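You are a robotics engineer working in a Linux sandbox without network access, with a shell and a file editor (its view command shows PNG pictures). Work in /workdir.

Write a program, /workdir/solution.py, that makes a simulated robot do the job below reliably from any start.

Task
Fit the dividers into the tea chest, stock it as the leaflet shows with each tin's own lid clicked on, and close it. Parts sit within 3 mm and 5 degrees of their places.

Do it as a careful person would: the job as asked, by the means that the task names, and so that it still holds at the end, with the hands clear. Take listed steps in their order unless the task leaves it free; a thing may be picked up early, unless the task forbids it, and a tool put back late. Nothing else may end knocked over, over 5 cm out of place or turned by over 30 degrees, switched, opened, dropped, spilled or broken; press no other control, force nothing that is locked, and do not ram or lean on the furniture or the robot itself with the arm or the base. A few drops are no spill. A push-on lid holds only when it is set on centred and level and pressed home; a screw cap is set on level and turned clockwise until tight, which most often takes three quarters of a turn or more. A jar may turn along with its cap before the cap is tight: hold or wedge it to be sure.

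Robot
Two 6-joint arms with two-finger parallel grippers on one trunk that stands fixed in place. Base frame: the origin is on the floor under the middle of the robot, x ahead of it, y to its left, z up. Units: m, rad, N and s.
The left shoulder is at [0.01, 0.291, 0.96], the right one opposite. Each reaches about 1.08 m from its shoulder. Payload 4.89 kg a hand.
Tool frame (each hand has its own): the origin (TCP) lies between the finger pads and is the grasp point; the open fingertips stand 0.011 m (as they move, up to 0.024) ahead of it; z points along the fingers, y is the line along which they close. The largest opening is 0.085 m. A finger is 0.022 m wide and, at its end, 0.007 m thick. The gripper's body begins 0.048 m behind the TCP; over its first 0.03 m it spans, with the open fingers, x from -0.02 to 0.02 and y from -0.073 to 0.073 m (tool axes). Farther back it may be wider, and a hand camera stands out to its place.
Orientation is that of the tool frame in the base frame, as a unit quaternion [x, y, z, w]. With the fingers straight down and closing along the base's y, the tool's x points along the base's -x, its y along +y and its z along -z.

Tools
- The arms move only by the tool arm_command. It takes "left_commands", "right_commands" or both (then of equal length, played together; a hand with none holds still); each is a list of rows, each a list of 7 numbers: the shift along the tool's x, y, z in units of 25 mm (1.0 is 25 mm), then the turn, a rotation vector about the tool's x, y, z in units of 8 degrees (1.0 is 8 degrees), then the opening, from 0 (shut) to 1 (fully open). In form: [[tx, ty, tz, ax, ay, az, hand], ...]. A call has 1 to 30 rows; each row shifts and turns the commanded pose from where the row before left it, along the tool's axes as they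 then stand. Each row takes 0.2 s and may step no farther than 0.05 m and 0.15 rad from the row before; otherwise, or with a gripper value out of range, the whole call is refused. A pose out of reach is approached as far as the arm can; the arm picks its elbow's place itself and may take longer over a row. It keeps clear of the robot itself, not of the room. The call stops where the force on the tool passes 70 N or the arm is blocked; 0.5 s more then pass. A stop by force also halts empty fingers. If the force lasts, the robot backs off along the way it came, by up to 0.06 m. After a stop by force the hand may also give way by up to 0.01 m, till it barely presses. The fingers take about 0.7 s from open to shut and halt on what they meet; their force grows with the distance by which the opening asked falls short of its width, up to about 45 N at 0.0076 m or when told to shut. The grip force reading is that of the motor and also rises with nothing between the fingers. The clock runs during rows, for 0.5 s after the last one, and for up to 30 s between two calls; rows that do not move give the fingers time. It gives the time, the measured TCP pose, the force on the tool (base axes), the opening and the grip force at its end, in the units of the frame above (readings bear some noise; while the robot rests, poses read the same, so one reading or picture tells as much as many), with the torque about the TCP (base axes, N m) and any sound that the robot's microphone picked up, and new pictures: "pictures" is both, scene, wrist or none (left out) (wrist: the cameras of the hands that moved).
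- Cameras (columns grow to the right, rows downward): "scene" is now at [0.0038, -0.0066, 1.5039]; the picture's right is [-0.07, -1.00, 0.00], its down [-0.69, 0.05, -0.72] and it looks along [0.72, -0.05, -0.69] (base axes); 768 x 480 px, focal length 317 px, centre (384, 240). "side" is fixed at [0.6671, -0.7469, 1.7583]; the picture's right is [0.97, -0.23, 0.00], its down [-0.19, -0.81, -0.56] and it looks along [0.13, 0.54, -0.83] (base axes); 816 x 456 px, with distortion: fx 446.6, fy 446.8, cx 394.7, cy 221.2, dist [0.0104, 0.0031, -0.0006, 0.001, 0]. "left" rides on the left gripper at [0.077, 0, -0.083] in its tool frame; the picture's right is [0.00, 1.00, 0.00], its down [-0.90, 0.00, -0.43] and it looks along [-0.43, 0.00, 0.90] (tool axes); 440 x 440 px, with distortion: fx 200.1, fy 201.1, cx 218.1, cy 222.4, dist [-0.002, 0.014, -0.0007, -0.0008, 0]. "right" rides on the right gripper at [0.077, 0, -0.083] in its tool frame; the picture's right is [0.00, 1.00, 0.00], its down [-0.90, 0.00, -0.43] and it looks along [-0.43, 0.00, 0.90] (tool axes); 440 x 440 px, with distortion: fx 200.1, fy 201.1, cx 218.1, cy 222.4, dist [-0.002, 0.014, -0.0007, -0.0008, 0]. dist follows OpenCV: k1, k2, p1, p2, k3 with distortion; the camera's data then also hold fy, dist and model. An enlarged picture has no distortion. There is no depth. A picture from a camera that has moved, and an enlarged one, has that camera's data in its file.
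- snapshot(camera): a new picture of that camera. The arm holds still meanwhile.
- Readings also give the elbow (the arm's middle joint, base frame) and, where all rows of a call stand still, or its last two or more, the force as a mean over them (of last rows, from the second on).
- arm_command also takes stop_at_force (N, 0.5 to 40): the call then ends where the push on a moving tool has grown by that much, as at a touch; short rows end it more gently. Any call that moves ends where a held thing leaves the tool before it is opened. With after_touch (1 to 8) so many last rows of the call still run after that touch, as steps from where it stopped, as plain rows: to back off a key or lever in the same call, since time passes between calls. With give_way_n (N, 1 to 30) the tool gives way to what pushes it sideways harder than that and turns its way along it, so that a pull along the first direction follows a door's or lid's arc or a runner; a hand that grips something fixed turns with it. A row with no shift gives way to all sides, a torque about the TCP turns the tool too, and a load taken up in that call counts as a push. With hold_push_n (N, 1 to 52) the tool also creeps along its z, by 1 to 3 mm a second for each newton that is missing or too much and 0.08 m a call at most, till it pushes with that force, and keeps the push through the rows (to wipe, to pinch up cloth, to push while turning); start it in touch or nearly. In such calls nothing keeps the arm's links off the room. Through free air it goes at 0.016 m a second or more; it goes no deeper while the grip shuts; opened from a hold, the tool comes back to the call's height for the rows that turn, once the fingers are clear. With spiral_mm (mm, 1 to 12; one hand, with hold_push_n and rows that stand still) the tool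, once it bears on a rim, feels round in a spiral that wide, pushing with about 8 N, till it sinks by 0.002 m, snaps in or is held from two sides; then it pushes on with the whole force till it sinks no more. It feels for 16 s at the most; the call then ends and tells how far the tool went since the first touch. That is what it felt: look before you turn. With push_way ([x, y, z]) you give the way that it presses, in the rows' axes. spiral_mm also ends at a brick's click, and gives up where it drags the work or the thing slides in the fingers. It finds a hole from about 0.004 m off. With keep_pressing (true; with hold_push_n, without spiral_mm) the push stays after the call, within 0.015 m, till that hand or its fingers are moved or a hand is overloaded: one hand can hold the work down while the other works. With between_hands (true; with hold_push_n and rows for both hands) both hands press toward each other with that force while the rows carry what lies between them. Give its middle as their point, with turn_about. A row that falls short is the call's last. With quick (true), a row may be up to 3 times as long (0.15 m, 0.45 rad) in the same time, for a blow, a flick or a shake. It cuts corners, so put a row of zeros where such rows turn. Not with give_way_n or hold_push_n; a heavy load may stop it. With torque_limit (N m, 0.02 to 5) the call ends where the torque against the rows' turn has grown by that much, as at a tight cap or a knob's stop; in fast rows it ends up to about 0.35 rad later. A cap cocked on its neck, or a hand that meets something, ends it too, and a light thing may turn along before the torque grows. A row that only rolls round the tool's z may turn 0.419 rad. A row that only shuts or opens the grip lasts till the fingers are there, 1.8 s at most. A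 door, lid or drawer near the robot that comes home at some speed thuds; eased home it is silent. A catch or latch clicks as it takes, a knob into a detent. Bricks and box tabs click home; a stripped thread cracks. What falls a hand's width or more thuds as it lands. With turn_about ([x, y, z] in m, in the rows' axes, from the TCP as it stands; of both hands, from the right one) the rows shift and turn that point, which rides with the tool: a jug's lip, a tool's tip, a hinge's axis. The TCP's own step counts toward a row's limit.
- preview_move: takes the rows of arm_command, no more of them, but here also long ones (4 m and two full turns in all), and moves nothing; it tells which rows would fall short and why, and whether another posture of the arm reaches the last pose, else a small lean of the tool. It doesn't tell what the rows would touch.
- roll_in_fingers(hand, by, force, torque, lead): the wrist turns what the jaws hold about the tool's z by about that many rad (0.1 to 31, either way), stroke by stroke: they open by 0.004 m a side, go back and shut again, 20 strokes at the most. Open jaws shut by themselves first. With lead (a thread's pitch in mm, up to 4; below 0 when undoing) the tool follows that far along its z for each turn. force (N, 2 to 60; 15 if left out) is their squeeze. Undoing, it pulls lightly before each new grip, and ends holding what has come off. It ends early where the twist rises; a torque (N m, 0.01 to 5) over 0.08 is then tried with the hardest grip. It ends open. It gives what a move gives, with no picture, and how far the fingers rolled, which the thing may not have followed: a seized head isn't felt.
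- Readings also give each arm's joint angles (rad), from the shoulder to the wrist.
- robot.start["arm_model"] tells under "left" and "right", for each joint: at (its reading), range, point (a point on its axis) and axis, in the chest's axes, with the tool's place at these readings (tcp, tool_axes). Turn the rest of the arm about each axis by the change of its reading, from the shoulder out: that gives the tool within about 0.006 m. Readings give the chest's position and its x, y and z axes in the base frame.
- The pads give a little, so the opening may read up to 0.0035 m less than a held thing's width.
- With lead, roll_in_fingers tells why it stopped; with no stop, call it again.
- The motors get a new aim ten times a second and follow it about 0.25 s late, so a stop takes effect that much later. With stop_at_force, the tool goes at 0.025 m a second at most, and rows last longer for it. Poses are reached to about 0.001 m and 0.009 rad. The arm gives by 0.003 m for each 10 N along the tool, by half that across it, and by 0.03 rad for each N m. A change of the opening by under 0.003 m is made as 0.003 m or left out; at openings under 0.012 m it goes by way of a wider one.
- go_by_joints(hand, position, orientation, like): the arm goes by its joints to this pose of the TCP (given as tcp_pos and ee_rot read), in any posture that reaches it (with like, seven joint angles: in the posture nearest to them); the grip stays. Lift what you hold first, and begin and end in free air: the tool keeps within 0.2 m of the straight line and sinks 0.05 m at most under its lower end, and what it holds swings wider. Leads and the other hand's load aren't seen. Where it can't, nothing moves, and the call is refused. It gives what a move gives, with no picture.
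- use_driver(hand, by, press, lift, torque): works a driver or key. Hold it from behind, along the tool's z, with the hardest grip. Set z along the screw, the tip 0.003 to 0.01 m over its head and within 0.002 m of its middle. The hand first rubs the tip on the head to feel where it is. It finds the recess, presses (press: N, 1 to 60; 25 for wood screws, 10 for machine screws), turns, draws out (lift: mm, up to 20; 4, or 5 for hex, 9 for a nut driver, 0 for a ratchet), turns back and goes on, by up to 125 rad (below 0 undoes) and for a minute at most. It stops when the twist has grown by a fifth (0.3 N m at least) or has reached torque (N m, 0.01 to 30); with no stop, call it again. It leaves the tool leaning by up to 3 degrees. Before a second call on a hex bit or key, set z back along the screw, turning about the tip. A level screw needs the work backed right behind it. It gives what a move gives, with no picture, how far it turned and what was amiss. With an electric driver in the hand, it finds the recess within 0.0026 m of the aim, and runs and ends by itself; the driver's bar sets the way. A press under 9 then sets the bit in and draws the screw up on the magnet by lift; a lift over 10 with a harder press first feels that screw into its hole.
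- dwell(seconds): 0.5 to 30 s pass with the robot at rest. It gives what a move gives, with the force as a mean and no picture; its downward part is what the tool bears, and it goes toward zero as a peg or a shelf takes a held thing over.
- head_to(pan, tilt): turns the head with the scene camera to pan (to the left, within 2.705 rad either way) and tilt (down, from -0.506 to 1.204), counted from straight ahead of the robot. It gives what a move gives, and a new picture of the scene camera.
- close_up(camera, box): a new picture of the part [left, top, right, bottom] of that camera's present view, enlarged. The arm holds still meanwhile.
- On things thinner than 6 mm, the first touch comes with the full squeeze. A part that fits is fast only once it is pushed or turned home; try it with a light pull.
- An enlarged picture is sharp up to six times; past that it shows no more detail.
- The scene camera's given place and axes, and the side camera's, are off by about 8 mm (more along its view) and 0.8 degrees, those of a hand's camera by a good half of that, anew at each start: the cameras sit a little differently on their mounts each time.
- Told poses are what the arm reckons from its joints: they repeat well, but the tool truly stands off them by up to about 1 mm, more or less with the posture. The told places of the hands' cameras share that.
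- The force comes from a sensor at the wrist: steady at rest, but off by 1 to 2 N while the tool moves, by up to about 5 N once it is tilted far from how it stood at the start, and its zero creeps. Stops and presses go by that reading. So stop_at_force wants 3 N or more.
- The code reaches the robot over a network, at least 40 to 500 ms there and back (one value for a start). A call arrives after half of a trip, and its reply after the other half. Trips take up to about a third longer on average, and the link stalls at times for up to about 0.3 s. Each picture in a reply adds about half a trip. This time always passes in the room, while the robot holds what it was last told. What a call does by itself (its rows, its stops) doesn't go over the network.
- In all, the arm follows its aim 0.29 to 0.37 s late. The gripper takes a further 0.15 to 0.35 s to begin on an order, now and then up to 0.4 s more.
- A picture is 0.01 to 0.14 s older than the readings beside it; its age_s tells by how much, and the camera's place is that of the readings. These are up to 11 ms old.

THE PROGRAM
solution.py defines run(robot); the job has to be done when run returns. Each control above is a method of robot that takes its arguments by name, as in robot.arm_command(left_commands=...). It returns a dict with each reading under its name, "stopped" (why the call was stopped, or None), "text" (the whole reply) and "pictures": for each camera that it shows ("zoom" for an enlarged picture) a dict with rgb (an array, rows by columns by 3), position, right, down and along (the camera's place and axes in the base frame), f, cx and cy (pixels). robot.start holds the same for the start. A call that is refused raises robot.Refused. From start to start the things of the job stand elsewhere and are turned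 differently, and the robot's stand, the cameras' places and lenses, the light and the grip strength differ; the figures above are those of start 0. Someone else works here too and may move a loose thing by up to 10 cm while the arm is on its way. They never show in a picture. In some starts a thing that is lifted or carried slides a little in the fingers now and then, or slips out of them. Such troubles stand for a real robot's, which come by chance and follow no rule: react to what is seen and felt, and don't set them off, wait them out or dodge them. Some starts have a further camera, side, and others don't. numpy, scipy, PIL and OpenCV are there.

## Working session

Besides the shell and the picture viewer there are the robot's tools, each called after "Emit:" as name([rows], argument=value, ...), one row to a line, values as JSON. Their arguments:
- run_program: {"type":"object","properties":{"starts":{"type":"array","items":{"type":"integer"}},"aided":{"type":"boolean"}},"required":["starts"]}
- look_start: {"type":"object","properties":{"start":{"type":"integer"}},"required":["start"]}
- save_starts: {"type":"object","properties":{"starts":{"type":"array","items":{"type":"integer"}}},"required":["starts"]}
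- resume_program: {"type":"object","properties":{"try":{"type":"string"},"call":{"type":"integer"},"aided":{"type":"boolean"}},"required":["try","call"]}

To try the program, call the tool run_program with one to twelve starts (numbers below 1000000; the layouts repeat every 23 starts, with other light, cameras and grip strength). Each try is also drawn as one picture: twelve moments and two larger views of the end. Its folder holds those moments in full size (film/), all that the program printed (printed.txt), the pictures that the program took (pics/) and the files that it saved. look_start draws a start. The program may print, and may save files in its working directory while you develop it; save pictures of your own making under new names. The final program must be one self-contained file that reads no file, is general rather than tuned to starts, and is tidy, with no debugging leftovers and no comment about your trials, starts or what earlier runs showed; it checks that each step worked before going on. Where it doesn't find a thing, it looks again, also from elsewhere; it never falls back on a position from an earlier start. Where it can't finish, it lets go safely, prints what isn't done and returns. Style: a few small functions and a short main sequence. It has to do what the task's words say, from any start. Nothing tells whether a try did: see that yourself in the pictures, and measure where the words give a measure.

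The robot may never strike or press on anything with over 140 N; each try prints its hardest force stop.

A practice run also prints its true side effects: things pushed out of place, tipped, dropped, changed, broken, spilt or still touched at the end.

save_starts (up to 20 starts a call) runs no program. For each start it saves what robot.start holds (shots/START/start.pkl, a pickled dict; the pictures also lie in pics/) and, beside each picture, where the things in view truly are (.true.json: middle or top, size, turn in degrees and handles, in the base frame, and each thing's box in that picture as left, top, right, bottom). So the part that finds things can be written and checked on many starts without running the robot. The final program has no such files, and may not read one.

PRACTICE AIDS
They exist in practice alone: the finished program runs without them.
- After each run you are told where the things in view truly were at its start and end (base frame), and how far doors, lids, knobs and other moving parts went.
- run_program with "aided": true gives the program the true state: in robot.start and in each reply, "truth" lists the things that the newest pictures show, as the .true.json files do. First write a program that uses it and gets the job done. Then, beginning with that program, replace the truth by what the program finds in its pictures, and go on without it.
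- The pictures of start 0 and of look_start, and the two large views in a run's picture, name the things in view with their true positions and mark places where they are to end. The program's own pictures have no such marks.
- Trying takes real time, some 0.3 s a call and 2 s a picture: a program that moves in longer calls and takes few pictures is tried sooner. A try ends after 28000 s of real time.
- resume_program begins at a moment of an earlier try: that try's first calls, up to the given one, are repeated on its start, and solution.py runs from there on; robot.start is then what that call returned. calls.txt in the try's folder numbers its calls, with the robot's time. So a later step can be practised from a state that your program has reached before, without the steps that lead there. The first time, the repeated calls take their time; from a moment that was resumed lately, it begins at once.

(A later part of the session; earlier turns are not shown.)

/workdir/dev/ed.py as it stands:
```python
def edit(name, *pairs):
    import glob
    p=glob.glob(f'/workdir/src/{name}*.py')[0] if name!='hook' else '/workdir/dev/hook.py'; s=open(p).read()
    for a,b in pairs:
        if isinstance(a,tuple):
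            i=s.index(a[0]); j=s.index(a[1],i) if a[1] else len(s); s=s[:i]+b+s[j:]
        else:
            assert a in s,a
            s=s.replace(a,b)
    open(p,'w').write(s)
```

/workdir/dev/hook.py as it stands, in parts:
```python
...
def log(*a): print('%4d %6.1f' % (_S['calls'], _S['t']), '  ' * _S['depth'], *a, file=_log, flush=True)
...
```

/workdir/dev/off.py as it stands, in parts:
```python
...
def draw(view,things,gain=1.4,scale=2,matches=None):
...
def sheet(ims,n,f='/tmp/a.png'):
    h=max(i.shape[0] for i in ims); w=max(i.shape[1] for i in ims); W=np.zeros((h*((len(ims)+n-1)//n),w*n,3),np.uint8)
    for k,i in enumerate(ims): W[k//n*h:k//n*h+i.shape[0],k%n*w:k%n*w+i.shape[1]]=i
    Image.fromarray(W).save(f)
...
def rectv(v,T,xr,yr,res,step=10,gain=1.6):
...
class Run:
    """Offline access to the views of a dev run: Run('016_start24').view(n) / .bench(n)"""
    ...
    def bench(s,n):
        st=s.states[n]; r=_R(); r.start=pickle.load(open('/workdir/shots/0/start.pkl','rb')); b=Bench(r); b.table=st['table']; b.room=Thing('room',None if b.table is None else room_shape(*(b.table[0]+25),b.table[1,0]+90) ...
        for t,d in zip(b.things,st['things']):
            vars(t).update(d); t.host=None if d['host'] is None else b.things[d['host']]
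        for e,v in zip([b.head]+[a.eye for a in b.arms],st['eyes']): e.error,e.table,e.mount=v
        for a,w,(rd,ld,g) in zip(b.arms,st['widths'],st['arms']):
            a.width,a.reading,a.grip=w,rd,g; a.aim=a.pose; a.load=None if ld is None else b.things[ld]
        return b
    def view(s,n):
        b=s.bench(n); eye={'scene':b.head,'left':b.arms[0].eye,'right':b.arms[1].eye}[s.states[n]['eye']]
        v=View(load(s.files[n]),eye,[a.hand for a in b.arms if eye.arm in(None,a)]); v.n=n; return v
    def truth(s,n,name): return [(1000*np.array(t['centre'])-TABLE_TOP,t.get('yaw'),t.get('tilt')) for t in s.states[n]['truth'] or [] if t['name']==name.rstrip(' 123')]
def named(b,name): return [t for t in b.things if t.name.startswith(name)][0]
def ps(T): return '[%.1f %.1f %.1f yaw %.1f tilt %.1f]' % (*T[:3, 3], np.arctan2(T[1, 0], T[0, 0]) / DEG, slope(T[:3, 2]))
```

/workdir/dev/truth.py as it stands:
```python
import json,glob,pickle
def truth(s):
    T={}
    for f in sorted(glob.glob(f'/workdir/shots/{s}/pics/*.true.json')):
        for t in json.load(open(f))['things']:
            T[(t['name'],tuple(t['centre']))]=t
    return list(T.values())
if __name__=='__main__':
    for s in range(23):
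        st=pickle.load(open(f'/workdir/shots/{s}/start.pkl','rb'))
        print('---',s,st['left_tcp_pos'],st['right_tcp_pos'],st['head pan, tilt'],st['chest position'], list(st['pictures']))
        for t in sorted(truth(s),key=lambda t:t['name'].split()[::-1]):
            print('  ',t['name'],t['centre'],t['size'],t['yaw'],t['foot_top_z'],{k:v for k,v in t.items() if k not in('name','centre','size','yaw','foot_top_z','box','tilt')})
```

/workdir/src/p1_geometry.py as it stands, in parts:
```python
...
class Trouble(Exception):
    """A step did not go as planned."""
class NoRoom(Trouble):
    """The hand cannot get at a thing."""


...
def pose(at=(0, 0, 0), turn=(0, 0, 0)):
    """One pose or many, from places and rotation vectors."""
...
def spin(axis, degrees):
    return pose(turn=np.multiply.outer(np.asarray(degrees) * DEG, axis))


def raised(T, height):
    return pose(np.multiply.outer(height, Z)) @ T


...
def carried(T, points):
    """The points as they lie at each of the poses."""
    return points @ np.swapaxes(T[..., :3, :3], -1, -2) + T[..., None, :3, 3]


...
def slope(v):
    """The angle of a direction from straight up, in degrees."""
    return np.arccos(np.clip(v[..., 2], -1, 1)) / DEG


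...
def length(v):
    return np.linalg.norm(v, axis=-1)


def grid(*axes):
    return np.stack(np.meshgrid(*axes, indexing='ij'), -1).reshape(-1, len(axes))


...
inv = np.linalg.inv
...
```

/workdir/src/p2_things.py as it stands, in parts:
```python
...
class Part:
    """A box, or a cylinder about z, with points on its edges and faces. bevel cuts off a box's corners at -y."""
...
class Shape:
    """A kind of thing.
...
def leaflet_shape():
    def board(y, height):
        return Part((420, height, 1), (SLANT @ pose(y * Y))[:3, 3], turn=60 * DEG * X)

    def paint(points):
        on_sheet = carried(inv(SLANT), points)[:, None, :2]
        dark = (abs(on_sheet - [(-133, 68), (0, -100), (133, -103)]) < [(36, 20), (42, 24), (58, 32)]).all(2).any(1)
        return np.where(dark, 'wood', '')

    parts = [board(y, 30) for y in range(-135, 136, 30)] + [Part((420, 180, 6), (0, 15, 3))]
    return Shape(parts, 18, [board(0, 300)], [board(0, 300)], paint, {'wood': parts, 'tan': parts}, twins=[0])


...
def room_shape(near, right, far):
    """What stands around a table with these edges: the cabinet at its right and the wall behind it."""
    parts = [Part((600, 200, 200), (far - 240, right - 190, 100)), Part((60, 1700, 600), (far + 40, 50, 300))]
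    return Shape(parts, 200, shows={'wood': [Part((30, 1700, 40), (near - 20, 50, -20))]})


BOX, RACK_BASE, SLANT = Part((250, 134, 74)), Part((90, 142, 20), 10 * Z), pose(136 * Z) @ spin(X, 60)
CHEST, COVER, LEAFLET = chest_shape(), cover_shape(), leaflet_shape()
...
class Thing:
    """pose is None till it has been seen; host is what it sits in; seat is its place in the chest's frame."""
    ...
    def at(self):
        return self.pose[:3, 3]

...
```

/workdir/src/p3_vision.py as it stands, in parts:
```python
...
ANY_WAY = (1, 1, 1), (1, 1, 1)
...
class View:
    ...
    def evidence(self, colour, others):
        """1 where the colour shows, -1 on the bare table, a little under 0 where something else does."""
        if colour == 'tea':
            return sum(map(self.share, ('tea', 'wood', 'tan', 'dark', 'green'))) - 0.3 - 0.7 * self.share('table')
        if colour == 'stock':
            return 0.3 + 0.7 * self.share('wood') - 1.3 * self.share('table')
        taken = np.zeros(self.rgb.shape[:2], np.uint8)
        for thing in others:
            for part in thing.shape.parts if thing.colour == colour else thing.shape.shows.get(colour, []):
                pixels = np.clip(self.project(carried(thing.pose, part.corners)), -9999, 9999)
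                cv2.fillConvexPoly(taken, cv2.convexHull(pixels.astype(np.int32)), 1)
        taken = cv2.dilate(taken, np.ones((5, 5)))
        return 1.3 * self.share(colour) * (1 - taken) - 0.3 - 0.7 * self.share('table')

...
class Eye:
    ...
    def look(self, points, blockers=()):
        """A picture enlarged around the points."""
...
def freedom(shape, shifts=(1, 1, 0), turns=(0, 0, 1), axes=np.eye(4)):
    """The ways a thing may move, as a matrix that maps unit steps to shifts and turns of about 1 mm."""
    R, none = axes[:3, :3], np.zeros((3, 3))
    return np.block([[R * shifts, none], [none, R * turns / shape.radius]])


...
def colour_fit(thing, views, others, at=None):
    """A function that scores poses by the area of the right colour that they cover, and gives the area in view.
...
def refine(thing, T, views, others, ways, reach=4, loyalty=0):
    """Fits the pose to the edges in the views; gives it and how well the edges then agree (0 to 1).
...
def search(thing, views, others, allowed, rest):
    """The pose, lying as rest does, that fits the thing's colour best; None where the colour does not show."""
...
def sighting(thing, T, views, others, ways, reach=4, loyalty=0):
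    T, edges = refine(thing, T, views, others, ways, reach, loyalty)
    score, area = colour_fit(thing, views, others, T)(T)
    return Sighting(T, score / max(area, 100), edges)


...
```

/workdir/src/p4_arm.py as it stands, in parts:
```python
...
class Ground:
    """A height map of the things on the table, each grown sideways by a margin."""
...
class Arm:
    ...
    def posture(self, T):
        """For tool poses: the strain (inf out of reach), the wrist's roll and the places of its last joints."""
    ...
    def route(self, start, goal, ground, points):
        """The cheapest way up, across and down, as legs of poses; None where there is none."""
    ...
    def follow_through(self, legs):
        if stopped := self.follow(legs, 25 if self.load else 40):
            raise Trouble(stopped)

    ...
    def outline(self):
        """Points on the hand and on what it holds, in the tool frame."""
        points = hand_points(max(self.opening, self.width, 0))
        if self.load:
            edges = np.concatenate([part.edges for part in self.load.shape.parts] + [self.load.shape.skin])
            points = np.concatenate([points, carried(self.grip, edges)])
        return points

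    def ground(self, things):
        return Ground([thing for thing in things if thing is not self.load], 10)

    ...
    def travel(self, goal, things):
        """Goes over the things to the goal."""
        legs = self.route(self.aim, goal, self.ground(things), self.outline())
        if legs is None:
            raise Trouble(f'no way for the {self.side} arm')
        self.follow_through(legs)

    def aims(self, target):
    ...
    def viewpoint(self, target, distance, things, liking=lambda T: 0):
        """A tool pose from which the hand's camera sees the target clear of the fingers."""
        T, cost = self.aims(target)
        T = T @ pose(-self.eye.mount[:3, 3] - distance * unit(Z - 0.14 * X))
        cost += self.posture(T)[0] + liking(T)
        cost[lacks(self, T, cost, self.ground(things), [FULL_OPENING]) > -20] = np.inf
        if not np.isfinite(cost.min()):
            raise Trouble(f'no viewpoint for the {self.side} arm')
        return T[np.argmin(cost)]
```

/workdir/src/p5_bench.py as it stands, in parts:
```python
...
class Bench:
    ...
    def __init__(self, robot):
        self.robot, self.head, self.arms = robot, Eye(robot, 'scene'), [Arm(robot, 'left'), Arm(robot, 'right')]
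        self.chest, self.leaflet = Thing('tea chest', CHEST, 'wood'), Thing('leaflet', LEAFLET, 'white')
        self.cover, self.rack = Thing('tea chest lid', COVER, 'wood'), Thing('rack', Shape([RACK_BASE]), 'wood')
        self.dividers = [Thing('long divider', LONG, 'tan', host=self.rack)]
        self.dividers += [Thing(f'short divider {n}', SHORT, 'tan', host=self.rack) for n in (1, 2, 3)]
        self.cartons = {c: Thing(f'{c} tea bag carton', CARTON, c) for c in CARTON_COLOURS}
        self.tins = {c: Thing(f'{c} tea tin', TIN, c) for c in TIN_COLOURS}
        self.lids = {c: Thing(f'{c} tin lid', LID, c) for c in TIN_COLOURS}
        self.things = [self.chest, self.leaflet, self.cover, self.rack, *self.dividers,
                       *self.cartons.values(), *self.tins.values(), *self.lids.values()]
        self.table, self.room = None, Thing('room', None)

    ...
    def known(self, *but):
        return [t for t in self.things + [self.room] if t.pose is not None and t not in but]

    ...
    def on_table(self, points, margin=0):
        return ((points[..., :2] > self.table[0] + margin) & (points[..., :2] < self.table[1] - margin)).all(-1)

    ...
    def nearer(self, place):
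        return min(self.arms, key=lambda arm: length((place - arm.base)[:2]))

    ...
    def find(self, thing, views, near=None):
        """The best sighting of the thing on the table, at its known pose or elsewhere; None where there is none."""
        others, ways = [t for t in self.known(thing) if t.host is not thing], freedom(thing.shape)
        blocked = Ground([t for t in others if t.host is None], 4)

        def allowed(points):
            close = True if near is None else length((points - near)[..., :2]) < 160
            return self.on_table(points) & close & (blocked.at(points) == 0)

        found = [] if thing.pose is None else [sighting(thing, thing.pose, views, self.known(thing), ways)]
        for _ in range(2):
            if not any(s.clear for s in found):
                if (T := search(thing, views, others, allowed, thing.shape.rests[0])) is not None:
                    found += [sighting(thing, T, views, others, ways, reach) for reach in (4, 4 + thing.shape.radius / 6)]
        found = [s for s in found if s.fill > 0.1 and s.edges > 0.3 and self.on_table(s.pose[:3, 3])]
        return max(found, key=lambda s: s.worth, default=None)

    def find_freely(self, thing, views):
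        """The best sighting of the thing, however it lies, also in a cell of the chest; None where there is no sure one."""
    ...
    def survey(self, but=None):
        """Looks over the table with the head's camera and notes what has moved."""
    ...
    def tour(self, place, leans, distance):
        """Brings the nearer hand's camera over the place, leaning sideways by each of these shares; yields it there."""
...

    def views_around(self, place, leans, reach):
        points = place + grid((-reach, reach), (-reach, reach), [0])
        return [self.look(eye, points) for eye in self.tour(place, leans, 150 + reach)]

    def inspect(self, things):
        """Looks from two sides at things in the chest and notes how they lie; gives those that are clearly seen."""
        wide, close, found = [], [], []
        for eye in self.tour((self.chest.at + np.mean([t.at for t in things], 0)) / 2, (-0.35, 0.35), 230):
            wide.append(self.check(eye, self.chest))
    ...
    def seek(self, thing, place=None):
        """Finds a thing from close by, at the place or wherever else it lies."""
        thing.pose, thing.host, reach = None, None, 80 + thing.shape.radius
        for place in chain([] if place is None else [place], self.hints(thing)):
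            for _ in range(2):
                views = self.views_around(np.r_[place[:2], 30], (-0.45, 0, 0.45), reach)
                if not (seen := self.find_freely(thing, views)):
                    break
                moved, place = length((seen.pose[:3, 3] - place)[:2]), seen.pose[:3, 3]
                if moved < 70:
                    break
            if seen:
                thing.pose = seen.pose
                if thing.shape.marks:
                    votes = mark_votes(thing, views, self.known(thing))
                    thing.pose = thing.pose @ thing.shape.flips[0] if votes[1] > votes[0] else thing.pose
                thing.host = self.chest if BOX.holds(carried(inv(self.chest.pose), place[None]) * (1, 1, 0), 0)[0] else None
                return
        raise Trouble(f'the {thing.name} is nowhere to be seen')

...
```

View /tmp/a.png

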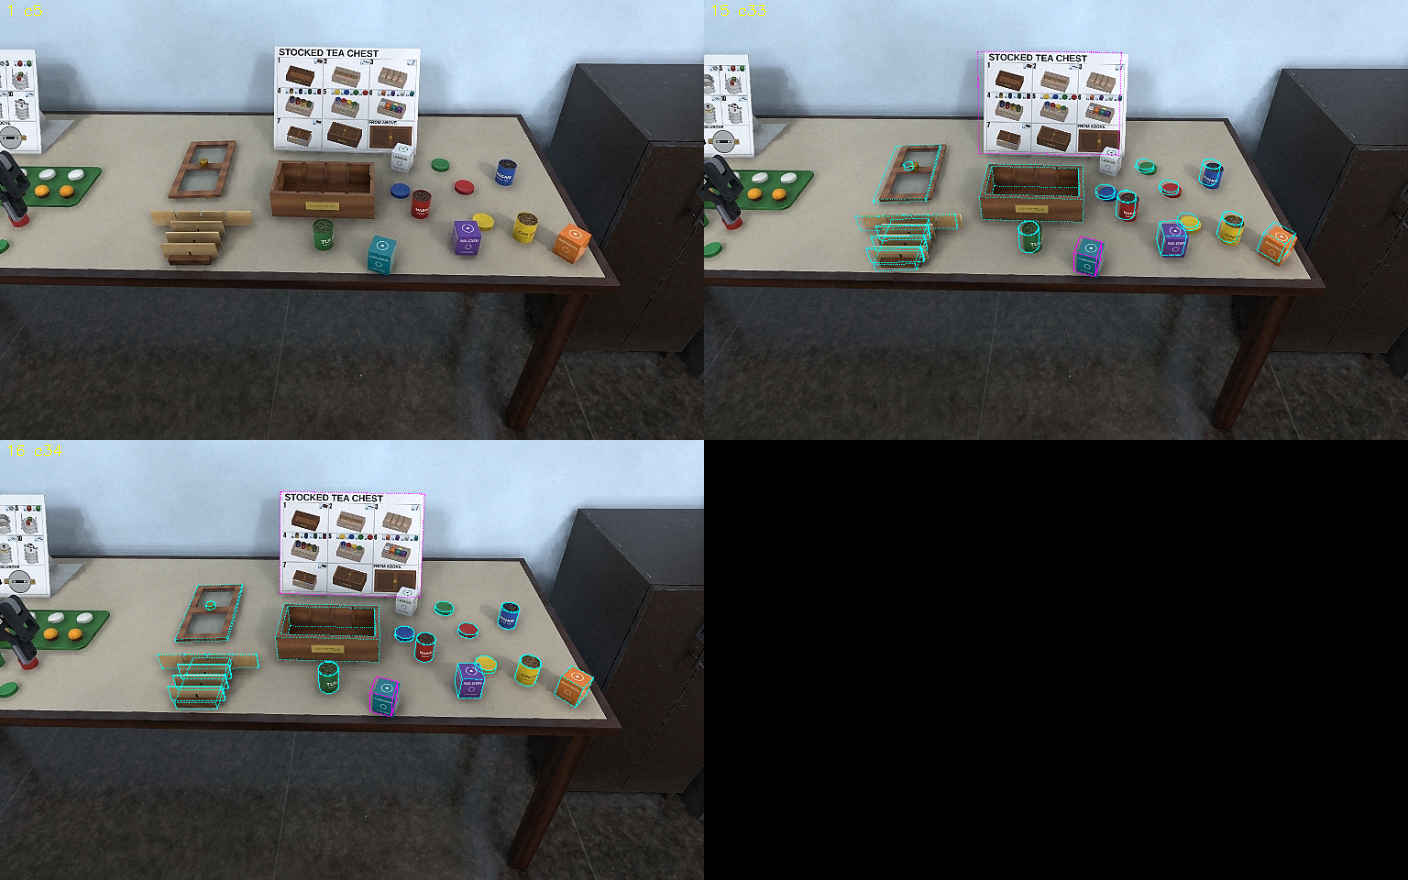

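```bash
cd /workdir; cat > /tmp/n.py <<'E'
exec(open('/workdir/dev/off.py').read())
r=Run('017_start32'); b=r.bench(16); t=b.cartons['white']; v=r.view(16); o=b.known(t)
print(r.truth(16,t.name), ps(b.leaflet.pose), b.table)
c=r.truth(16,t.name)[0]; T=pose(c[0])@spin(Z,c[1])
blocked=Ground([x for x in o if x.host is None],4); print('blocked',blocked.at(c[0][None]), b.on_table(c[0]))
f=colour_fit(t,[v],o); print('true',f(T)); s=sighting(t,T,[v],o,freedom(t.shape)); print(ps(s.pose),s.fill,s.edges)
for i in range(3):
    U=search(t,[v],o,lambda p:b.on_table(p)&(blocked.at(p)==0),t.shape.rests[0]); print(ps(U),f(U)); s=sighting(t,U,[v],o,freedom(t.shape)); print(ps(s.pose),s.fill,s.edges)
e=v.evidence('white',o); sheet([np.uint8(np.clip(v.rgb,0,255)),np.uint8(np.dstack([(e+1)*127]*3))],2)
E
python3 /tmp/n.py; python3 - <<'E'
import pickle
exec(open('/workdir/dev/off.py').read())
r=Run('017_start32'); print(len(r.states)); b=r.bench(len(r.states)-1); print([ps(a.pose) for a in b.arms])
E
tail -8 runs/017_start32/calls.txt | cut -c1-200
```

```text
[(array([1032., -129.,   30.]), 156.0, 0)] [1168.8 33.3 0.0 yaw -91.8 tilt 0.0] [[ 614.57 -553.34]
 [1234.59  700.  ]]
blocked [0.] True
true (np.float64(1502.2218156181225), np.float64(4200.855723229177))
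[1032.8 -128.5 30.0 yaw 158.1 tilt 0.0] 0.9746202645384824 0.7317719617706971
[1234.4 -553.3 29.8 yaw 103.8 tilt 0.0] (np.float64(3176.1981969774797), np.float64(4621.863268893363))
[1237.7 -551.9 29.8 yaw 98.5 tilt 0.0] 0.6802234948539244 0.16955580023742867
[1234.5 -553.3 29.8 yaw 106.5 tilt 0.0] (np.float64(3180.4199602948092), np.float64(4637.4018174858675))
[1240.4 -552.7 29.8 yaw 93.5 tilt 0.0] 0.70026558393354 0.20123893511738775
[1234.3 -553.3 29.8 yaw 14.6 tilt 0.0] (np.float64(3177.65017901574), np.float64(4627.744893984857))
[1238.0 -552.6 29.8 yaw 11.8 tilt 0.0] 0.6866581873301651 0.16378332383887204
18
['[459.2 509.8 349.4 yaw -179.8 tilt 179.8]', '[1089.7 -488.4 141.5 yaw 32.4 tilt 131.8]']
33 90.7 s close_up
34 102.9 s close_up
35 110.3 s arm_command
36 111.9 s arm_command
37 112.2 s close_up
38 114.2 s arm_command
39 115.7 s arm_command
40 122.0 s arm_command
```

View /tmp/a.png

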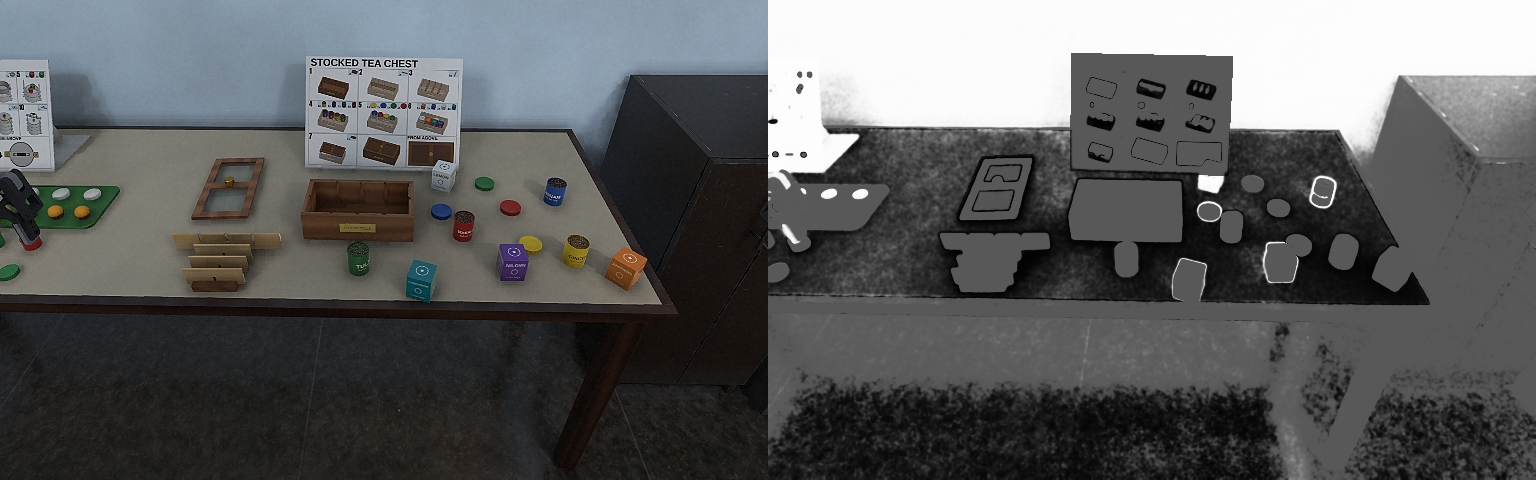

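```bash
cd /workdir; cat > /tmp/e.py <<'E'
exec(open('/workdir/dev/ed.py').read())
edit('p2',('''    parts = [Part((600, 200, 200), (far - 240, right - 190, 100)), Part((60, 1700, 600), (far + 40, 50, 300))]
    return Shape(parts, 200, shows={'wood': [Part((30, 1700, 40), (near - 20, 50, -20))]})
''','''    parts = [Part((600, 200, 200), (far - 240, right - 190, 100)), Part((60, 1700, 600), (far + 40, 50, 300))]
    beside = Part((700, 300, 1), (far - 150, right - 160, 0))
    return Shape(parts, 200, shows={'wood': [Part((30, 1700, 40), (near - 20, 50, -20))], 'white': [parts[1], beside]})
'''))
edit('p5',('''        blocked = Ground([t for t in others if t.host is None], 4)

        def allowed(points):
            close = True if near is None else length((points - near)[..., :2]) < 160
            return self.on_table(points) & close & (blocked.at(points) == 0)

        found = [] if thing.pose is None else [sighting(thing, thing.pose, views, self.known(thing), ways)]
        for _ in range(2):
            if not any(s.clear for s in found):
                if (T := search(thing, views, others, allowed, thing.shape.rests[0])) is not None:
                    found += [sighting(thing, T, views, others, ways, reach) for reach in (4, 4 + thing.shape.radius / 6)]
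''','''        blocked, false = Ground([t for t in others if t.host is None], 4), []

        def allowed(points):
            close = True if near is None else length((points - near)[..., :2]) < 160
            fresh = np.all([length((points - place)[..., :2]) > 40 for place in false], 0)
            return self.on_table(points) & close & fresh & (blocked.at(points) == 0)

        found = [] if thing.pose is None else [sighting(thing, thing.pose, views, self.known(thing), ways)]
        for attempt in range(3):
            if any(s.sure if attempt == 2 else s.clear for s in found):
                break
            if (T := search(thing, views, others, allowed, thing.shape.rests[0])) is not None:
                found += [sighting(thing, T, views, others, ways, reach) for reach in (4, 4 + thing.shape.radius / 6)]
                false += [T[:3, 3]] * attempt
'''),
('''    def views_around(self, place, leans, reach):
        points = place + grid((-reach, reach), (-reach, reach), [0])
        return [self.look(eye, points) for eye in self.tour(place, leans, 150 + reach)]
''','''    def views_around(self, place, leans, reach):
        """Views of the table around a place; none where the hand cannot get there."""
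        points = place + grid((-reach, reach), (-reach, reach), [0])
        try:
            return [self.look(eye, points) for eye in self.tour(place, leans, 150 + reach)]
        except NoRoom:
            return []
'''),
('''                if not (seen := self.find_freely(thing, views)):''','''                if not (seen := views and self.find_freely(thing, views)):'''))
edit('p4',('''        legs = self.route(self.aim, goal, self.ground(things), self.outline())
        if legs is None:
            raise Trouble(f'no way for the {self.side} arm')
        self.follow_through(legs)
''','''        ground, points = self.ground(things), self.outline()
        for stops in ([self.aim, goal], [self.aim, self.home, goal]):
            routes = [self.route(A, B, ground, points) for A, B in zip(stops, stops[1:])]
            if all(routes):
                return self.follow_through(sum(routes, []))
        raise NoRoom(f'no way for the {self.side} arm')
'''),
('''        cost += self.posture(T)[0] + liking(T)
''','''        cost += self.posture(T)[0] + self.posture(raised(T, 40))[0] / 4 + liking(T)
'''),
("raise Trouble(f'no viewpoint","raise NoRoom(f'no viewpoint"),
('"""Goes over the things to the goal."""','"""Goes over the things to the goal, by way of home if need be."""'))
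edit('p1',('"""The hand cannot get at a thing."""','"""The hand cannot get there."""'))
E
python3 /tmp/e.py; cat dev/t_survey.py; cat > /tmp/n.py <<'E'
exec(open('/workdir/dev/off.py').read())
for d in sorted(glob.glob('/workdir/runs/01[67]*')):
    r=Run(d.split('/')[-1])
    b=r.bench(1); v=r.view(1); b.park=lambda but=None:0; b.look=lambda e,p:v; t0=time.time(); b.survey()
    print(d[-11:],[t.name for t in b.things if t.pose is None],'%.1fs'%(time.time()-t0),[(t.name,round(e)) for t in b.known() if (tr:=r.truth(1,t.name)) and (e:=min(length(x[0]-t.at) for x in tr))>35])
E
python3 /tmp/n.py
```

```text
exec(open('/workdir/dev/off.py').read())
import pickle
class R: pass
ims=[]
want=[int(a) for a in sys.argv[1:]]
for s,views,eyes,truths in calibrated():
    if want and s not in want: continue
    r=R(); r.start=pickle.load(open('/workdir/shots/0/start.pkl','rb')); r.head_to=lambda **k:{'pictures':{'scene':None}}
    b=Bench(r); b.park=lambda:0; b.look=lambda e,p:views[0]; t0=time.time()
    b.find_table(); b.survey(); out=[]
    for t in b.things:
        tr=[length(x.at-t.at) for x in truths if t.name.startswith(x.name) and t.pose is not None and x.shape is t.shape]
        if t.pose is None: out.append(t.name+' NONE')
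        elif tr and min(tr)>4: out.append('%s %.0f'%(t.name,min(tr)))
    b.look=lambda e,p:views[3]
    try: rows=[''.join(c[0] for c in x) for x in b.read_leaflet()]
    except Trouble as e: rows=[e]
    b.chest.pose=[x for x in truths if x.shape is CHEST][0].pose
    print(s,'%.0fs'%(time.time()-t0),out,mark_votes(b.chest,views[4:],b.known(b.chest)),b.table.round().tolist(),ps(b.room.pose)[12:22],*rows)
    if want: ims.append(draw(views[0],b.things,scale=2)[100:700,100:1400])
if ims: sheet(ims[:3],1)
016_start24 ['tea chest lid'] 12.9s []
016_start26 ['blue tin lid'] 12.6s [('tea chest lid', 46)]
016_start29 [] 12.1s []
016_start32 ['blue tin lid'] 10.4s [('white tea bag carton', 196)]
016_start34 ['green tin lid'] 12.2s []
016_start46 ['red tea tin'] 11.9s [('blue tea tin', 35)]
017_start26 ['blue tin lid'] 13.0s [('tea chest lid', 46)]
017_start32 ['blue tin lid'] 10.8s [('white tea bag carton', 186)]
017_start34 ['green tin lid'] 12.6s []
017_start37 ['green tea tin'] 13.1s []
017_start42 [] 13.3s []
017_start46 ['red tea tin'] 12.1s [('blue tea tin', 36)]
```

```bash
cd /workdir; grep -h -m1 'survey ->' runs/01[67]*/log.txt; cat > /tmp/n.py <<'E'
exec(open('/workdir/dev/off.py').read())
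_s=sighting
def sighting(t,T,*a,**k):
    r=_s(t,T,*a,**k)
    if t.name==sys.argv[2]: print(ps(T),ps(r.pose),'%.2f %.2f'%(r.fill,r.edges))
    return r
r=Run(sys.argv[1]); b=r.bench(1); v=r.view(1); b.park=lambda but=None:0; b.look=lambda e,p:v; b.survey(); print(r.truth(1,sys.argv[2]))
E
python3 /tmp/n.py 017_start46 'red tea tin'; python3 /tmp/n.py 017_start32 'white tea bag carton';  python3 /tmp/n.py 017_start32 'blue tin lid'
```

```text
   5    6.8  survey -> []
   5    7.4  survey -> []
   5    7.3  survey -> []
   5    7.5  survey -> ['white tea bag carton']
   5    7.3  survey -> ['green tin lid']
   5    7.4  survey -> []
   5    7.4  survey -> []
   5    7.5  survey -> ['white tea bag carton']
   5    7.4  survey -> []
   5    6.5  survey -> []
   5    6.4  survey -> []
   5    7.5  survey -> []
[1120.4 -472.9 27.9 yaw -101.0 tilt 0.0] [1129.6 -477.1 27.9 yaw -101.0 tilt 0.0] -0.03 0.16
[1120.4 -472.9 27.9 yaw -101.0 tilt 0.0] [1104.7 -466.5 27.9 yaw -100.8 tilt 0.0] -0.01 0.29
[1119.9 -473.1 27.9 yaw 57.4 tilt 0.0] [1129.9 -477.1 27.9 yaw 57.1 tilt 0.0] -0.04 0.16
[1119.9 -473.1 27.9 yaw 57.4 tilt 0.0] [1104.6 -466.4 27.9 yaw 57.3 tilt 0.0] -0.01 0.29
[1083.2 -457.1 27.9 yaw -55.0 tilt 0.0] [1064.0 -449.2 27.9 yaw -55.1 tilt 0.0] -0.47 0.64
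[1083.2 -457.1 27.9 yaw -55.0 tilt 0.0] [1063.9 -449.2 27.9 yaw -55.8 tilt 0.0] -0.48 0.62
[(array([986., 108.,  28.]), 157.0, 0)]
[991.3 -394.4 29.8 yaw 80.8 tilt 0.0] [991.9 -397.6 29.8 yaw 68.3 tilt 0.0] -0.02 0.47
[991.3 -394.4 29.8 yaw 80.8 tilt 0.0] [993.2 -393.9 29.8 yaw 66.7 tilt 0.0] -0.01 0.48
[991.0 -394.3 29.8 yaw 171.4 tilt 0.0] [992.2 -397.6 29.8 yaw 159.0 tilt 0.0] -0.02 0.50
[991.0 -394.3 29.8 yaw 171.4 tilt 0.0] [993.2 -393.9 29.8 yaw 156.8 tilt 0.0] -0.02 0.49
[1220.8 -149.4 29.8 yaw -111.2 tilt 0.0] [1215.4 -150.2 29.8 yaw -97.2 tilt 0.0] 0.99 0.60
[1220.8 -149.4 29.8 yaw -111.2 tilt 0.0] [1215.3 -150.6 29.8 yaw -97.8 tilt 0.0] 0.99 0.57
[(array([1032., -129.,   30.]), 156.0, 0)]
[]
```

```bash
cd /workdir; cat > /tmp/e.py <<'E'
exec(open('/workdir/dev/ed.py').read())
edit('p2',("{'wood': parts, 'tan': parts}","dict.fromkeys(('white', 'wood', 'tan'), parts)"))
edit('p3',('''        if colour == 'stock':''','''        if colour == 'paper':
            return self.evidence('white', [])
        if colour == 'stock':'''))
edit('p5',("Thing('leaflet', LEAFLET, 'white')","Thing('leaflet', LEAFLET, 'paper')"))
E
python3 /tmp/e.py; sed -i "s/vars(t).update(d); t.host=None/vars(t).update({k:x for k,x in d.items() if k!='colour'}); t.host=None/" dev/off.py; cat > /tmp/n.py <<'E'
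exec(open('/workdir/dev/off.py').read())
for d in sorted(glob.glob('/workdir/runs/01[67]*')):
    r=Run(d.split('/')[-1])
    b=r.bench(1); v=r.view(1); b.park=lambda but=None:0; b.look=lambda e,p:v; t0=time.time(); b.survey()
    print(d[-11:],[t.name for t in b.things if t.pose is None],'%.1fs'%(time.time()-t0),[(t.name,round(e)) for t in b.known() if (tr:=r.truth(1,t.name)) and (e:=min(length(x[0]-t.at) for x in tr))>35],ps(b.leaflet.pose))
E
python3 /tmp/n.py
```

```text
016_start24 [] 11.1s [] [1107.9 253.9 0.0 yaw -96.0 tilt 0.0]
016_start26 [] 10.6s [('tea chest lid', 46)] [1057.3 75.2 0.0 yaw -83.8 tilt 0.0]
016_start29 [] 10.3s [] [1126.0 173.8 0.0 yaw -90.4 tilt 0.0]
016_start32 [] 10.4s [] [1174.9 51.3 0.0 yaw -90.5 tilt 0.0]
016_start34 [] 11.7s [] [1099.3 -4.1 0.0 yaw -82.6 tilt 0.0]
016_start46 [] 11.3s [('blue tea tin', 35)] [1165.3 -72.0 0.0 yaw -82.4 tilt 0.0]
017_start26 [] 11.5s [('tea chest lid', 46)] [1057.2 75.2 0.0 yaw -83.8 tilt 0.0]
017_start32 [] 10.1s [] [1175.1 45.0 0.0 yaw -90.5 tilt 0.0]
017_start34 [] 11.1s [] [1100.0 -3.0 0.0 yaw -82.2 tilt 0.0]
017_start37 [] 11.6s [] [1157.8 226.8 0.0 yaw -93.9 tilt 0.0]
017_start42 [] 11.6s [] [1102.0 67.2 0.0 yaw -89.8 tilt 0.0]
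017_start46 [] 11.4s [('blue tea tin', 35)] [1165.3 -72.3 0.0 yaw -82.4 tilt 0.0]
```

```bash
cd /workdir; cat > /tmp/n.py <<'E'
exec(open('/workdir/dev/off.py').read())
import re
r=Run('017_start46'); L=open(r.dir+'/log.txt').read()
ms=re.findall(r'see \[(\d+), (\d+)\] short divider 3',L); print(ms)
n1,n2=map(int,ms[0]); ims=[]
ws=[int(x) for x in re.findall(r'see \[(\d+)\] tea chest',L) if n1-4<int(x)<n2]; print(ws)
T=r.bench(n2).chest.pose
for n in ws[-2:]:
    v=r.view(n); print((inv(T)@v.pose)[:3,3]); ims.append(rectv(v,T@pose(37*Z),(-135,135),(-75,75),0.18,10,2.2))
sheet(ims,1)
E
python3 /tmp/n.py
```

```text
[('72', '76')]
[69, 73]
[ 16.02  87.47 223.64]
[-26.13 -67.99 224.15]
```

View /tmp/a.png

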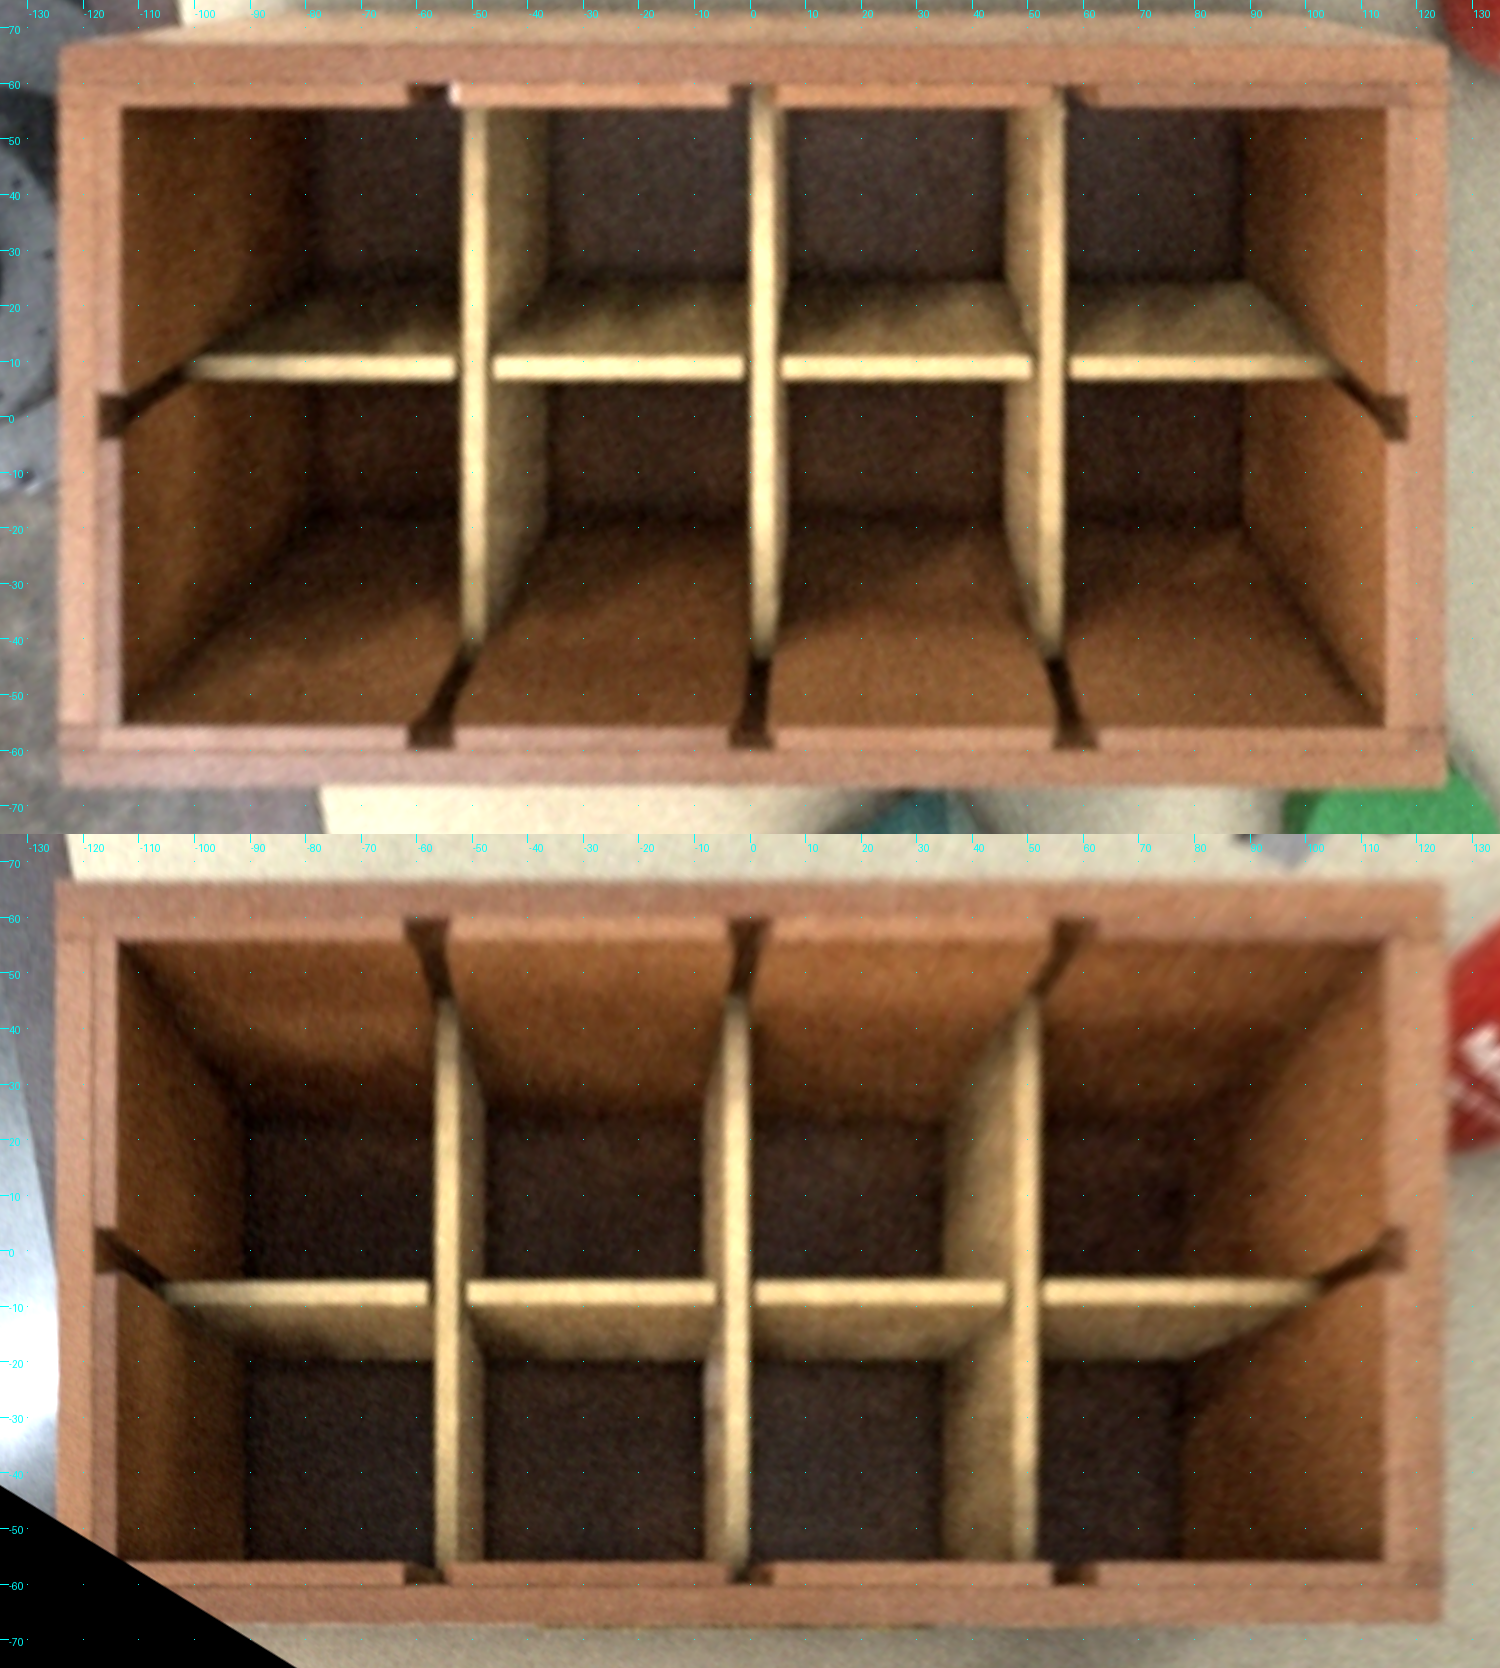

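```bash
cd /workdir; cat > dev/t_insp.py <<'E'
exec(open('/workdir/dev/off.py').read())
import re
def cases(pat,kinds):
  for d in sorted(glob.glob('/workdir/runs/%s*'%pat)):
    r=Run(d.split('/')[-1]); L=open(d+'/log.txt').read().splitlines(); wide=[]
    for i,l in enumerate(L):
        m=re.search(r'see \[(\d+)\] tea chest \[',l)
        if m: wide.append(int(m[1]))
        m=re.search(r'see \[(\d+), (\d+)\] (.*?) \[',l)
        if m and any(k in m[3] for k in kinds) and 'remedy' in L[i+1] and 'remedy' not in L[i+2] and r.truth(int(m[2]),m[3]) and r.truth(int(m[2]),'tea chest'):
            n=int(m[2]); b=r.bench(n); yield d[-2:],r,n,b,named(b,m[3]),[r.view(k) for k in wide[-2:]],[r.view(int(m[1])),r.view(n)]
def measure(b,t,wide,close,cw,tw):
    o=b.known(b.chest); chest,_=refine(b.chest,b.chest.pose,wide,o,freedom(CHEST,*cw),2)
    s=sighting(t,t.pose,close,b.known(t),freedom(t.shape,*tw),5); rel=inv(chest)@s.pose
    return carried(rel,t.shape.top).mean(0)-carried(t.seat,t.shape.top).mean(0),rel,chest
if 't_insp' in sys.argv[0]:
  E={}
  for name,r,n,b,t,wide,close in cases('017',sys.argv[1:]):
    true=(r.truth(n,t.name)[0][0]-r.truth(n,'tea chest')[0][0])@b.chest.pose[:3,:3]-t.seat[:3,3]; out=[]
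    for k,(cw,tw) in enumerate(((ANY_WAY,ANY_WAY),(((1,1,1),(0,0,1)),ANY_WAY),(((1,1,1),(0,0,1)),((1,1,1),(0,0,1))))):
        m,rel,chest=measure(b,t,wide,close,cw,tw); E.setdefault(k,[]).append(m-true); out.append('%s t%.1f c%.1f'%((m-true)[:2].round(1),slope(rel[:3,2]),slope(chest[:3,2])))
    print(name,n,t.name[:8],true[:2].round(1),*out,'base',((b.nearer(t.at).base-t.at)@b.chest.pose[:3,:3])[:2].round(-2))
  for k,v in E.items(): print(k,np.mean(v,0),np.std(v,0))
E
python3 dev/t_insp.py carton
```

```text
26 180 orange t [-1.2  3.3] [ 0.4 -1. ] t0.9 c0.3 [ 0.3 -0.9] t0.8 c0.0 [ 0.5 -0.9] t0.0 c0.0 base [100. 700.]
26 184 orange t [0.1 0.4] [ 0.1 -0.5] t1.5 c0.3 [-0.2 -0.5] t1.5 c0.0 [-0.2 -0.5] t0.8 c0.0 base [100. 700.]
26 192 teal tea [-0.4  0.1] [0.2 0.3] t0.3 c0.3 [0.2 0.4] t0.2 c0.0 [0.2 0.4] t0.0 c0.0 base [100. 700.]
26 200 white te [-0.4  1.7] [-0.1 -1.6] t0.9 c0.3 [-0.2 -1.6] t1.1 c0.0 [-0.  -1.6] t0.0 c0.0 base [200. 700.]
26 212 purple t [ 0.1 -1. ] [-0.1  1.2] t0.2 c0.3 [-0.   1.2] t0.2 c0.0 [-0.   1.2] t0.0 c0.0 base [  0. 700.]
26 216 purple t [ 0.1 -1. ] [-0.   1.3] t0.3 c0.4 [-0.1  1.4] t0.6 c0.0 [-0.1  1.3] t0.3 c0.0 base [  0. 700.]
34 184 orange t [0.1 0.2] [0.2 0.8] t1.4 c0.3 [-0.2  0.8] t1.1 c0.0 [-0.3  0.9] t0.0 c0.0 base [ 500. -600.]
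34 218 teal tea [-0.2  0. ] [-0.1  0.7] t0.2 c0.0 [-0.1  0.7] t0.2 c0.0 [-0.1  0.6] t0.0 c0.0 base [ 400. -600.]
34 229 white te [ 2.1 -0.5] [-0.4  0.4] t0.7 c0.1 [-0.5  0.4] t0.6 c0.0 [-0.5  0.4] t0.0 c0.0 base [ 500. -600.]
34 239 purple t [0.8 0.3] [0.1 0.4] t0.8 c0.0 [0.2 0.4] t0.7 c0.0 [0.1 0.5] t0.0 c0.0 base [ 400. -600.]
37 194 orange t [-0.5  0.5] [0.2 0.4] t1.3 c0.1 [0.3 0.4] t1.4 c0.0 [0.1 0.5] t0.0 c0.0 base [-300. -800.]
37 204 teal tea [ 0.4 -1.6] [-0.3  0.2] t0.6 c0.3 [-0.2  0.3] t0.5 c0.0 [-0.3  0.3] t0.0 c0.0 base [-300. -800.]
37 214 white te [ 0.3 -1.5] [0.3 2.4] t1.2 c0.2 [0.3 2.4] t1.3 c0.0 [0.2 2.2] t0.0 c0.0 base [-200. -800.]
37 224 purple t [-0.4  1.2] [-0.3 -1.2] t1.2 c0.4 [-0.2 -1. ] t0.8 c0.0 [-0.2 -0.9] t0.0 c0.0 base [-400. -800.]
42 309 orange t [-0.4 -2.4] [-0.6  0.5] t0.5 c0.3 [-0.7  0.5] t0.3 c0.0 [-0.7  0.6] t0.0 c0.0 base [-600.  600.]
42 315 orange t [ 0.3 -0.5] [-0.7  0.1] t0.7 c0.1 [-0.6  0.1] t0.7 c0.0 [-0.6  0.2] t0.3 c0.0 base [-600.  600.]
42 325 teal tea [0.8 1.2] [-0.4  1.2] t0.7 c0.3 [-0.3  1. ] t0.5 c0.0 [-0.3  1. ] t0.0 c0.0 base [-700.  600.]
42 329 teal tea [0.5 0.3] [-0.3  0.2] t0.7 c0.2 [-0.2  0.3] t0.5 c0.0 [-0.2  0.3] t0.5 c0.0 base [-700.  600.]
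42 337 white te [ 0.4 -3.4] [-0.4  1. ] t0.8 c0.2 [-0.4  1.1] t1.0 c0.0 [-0.5  1.1] t0.0 c0.0 base [-600.  600.]
42 341 white te [ 0.1 -1.3] [-0.5  0.3] t0.5 c0.2 [-0.6  0.3] t0.7 c0.0 [-0.5  0.4] t0.9 c0.0 base [-600.  600.]
42 349 purple t [0.3 0.1] [-0.4  0.1] t0.8 c0.2 [-0.3  0.1] t0.7 c0.0 [-0.3  0.1] t0.0 c0.0 base [-700.  600.]
46 214 orange t [-0.3 -0.6] [0.3 0.5] t1.1 c0.2 [0.2 0.5] t1.4 c0.0 [0.3 0.5] t0.0 c0.0 base [-700.  200.]
46 226 teal tea [0.4 0.7] [0.9 0.2] t0.6 c0.1 [0.8 0.2] t0.6 c0.0 [0.7 0.2] t0.0 c0.0 base [-800.  200.]
46 236 white te [1.6 0.7] [ 0.4 -0.3] t0.6 c0.2 [ 0.2 -0.3] t0.4 c0.0 [ 0.3 -0.3] t0.0 c0.0 base [-700.  200.]
46 244 purple t [-0.7  0.6] [0.4 0.3] t0.5 c0.1 [0.3 0.2] t0.4 c0.0 [0.3 0.2] t0.0 c0.0 base [-900.  200.]
0 [-0.05  0.31  0.02] [0.37 0.81 0.3 ]
1 [-0.08  0.35  0.02] [0.36 0.79 0.3 ]
2 [-0.09  0.34 -0.01] [0.35 0.77 0.31]
```

```bash
cd /workdir; cat > /tmp/n.py <<'E'
exec(open('/workdir/dev/t_insp.py').read())
ims=[]
for name,r,n,b,t,wide,close in cases('017',['carton']):
    if (name,n) in (('37',214),('26',200),('26',212)):
        m,rel,chest=measure(b,t,wide,close,ANY_WAY,ANY_WAY); t.pose=chest@rel; b.chest.pose=chest; print(m,r.truth(n,t.name),r.truth(n,'tea chest'),ps(t.pose),ps(chest))
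        ims+= [draw(v,[t,b.chest],scale=1,gain=1.3) for v in close]
sheet(ims[::2]+ims[1::2],3)
E
python3 /tmp/n.py
```

```text
[-0.43  0.01 -0.24] [(array([759., 132.,  38.]), 87.0, 0)] [(array([742., 222.,  37.]), 83.0, 0)] [760.2 131.6 37.6 yaw -2.1 tilt 0.4] [741.5 221.8 36.7 yaw 83.3 tilt 0.3]
[ 0.13  0.16 -0.01] [(array([782., 305.,  38.]), 84.0, 0)] [(array([742., 222.,  37.]), 83.0, 0)] [781.6 304.8 37.9 yaw -5.3 tilt 0.3] [742.9 221.7 36.9 yaw 83.3 tilt 0.3]
[0.61 0.92 0.06] [(array([827., 234.,  38.]), 91.0, 0)] [(array([862., 149.,  37.]), -86.0, 0)] [827.4 234.0 38.0 yaw 0.4 tilt 1.5] [860.9 149.1 36.9 yaw -86.8 tilt 0.2]
```

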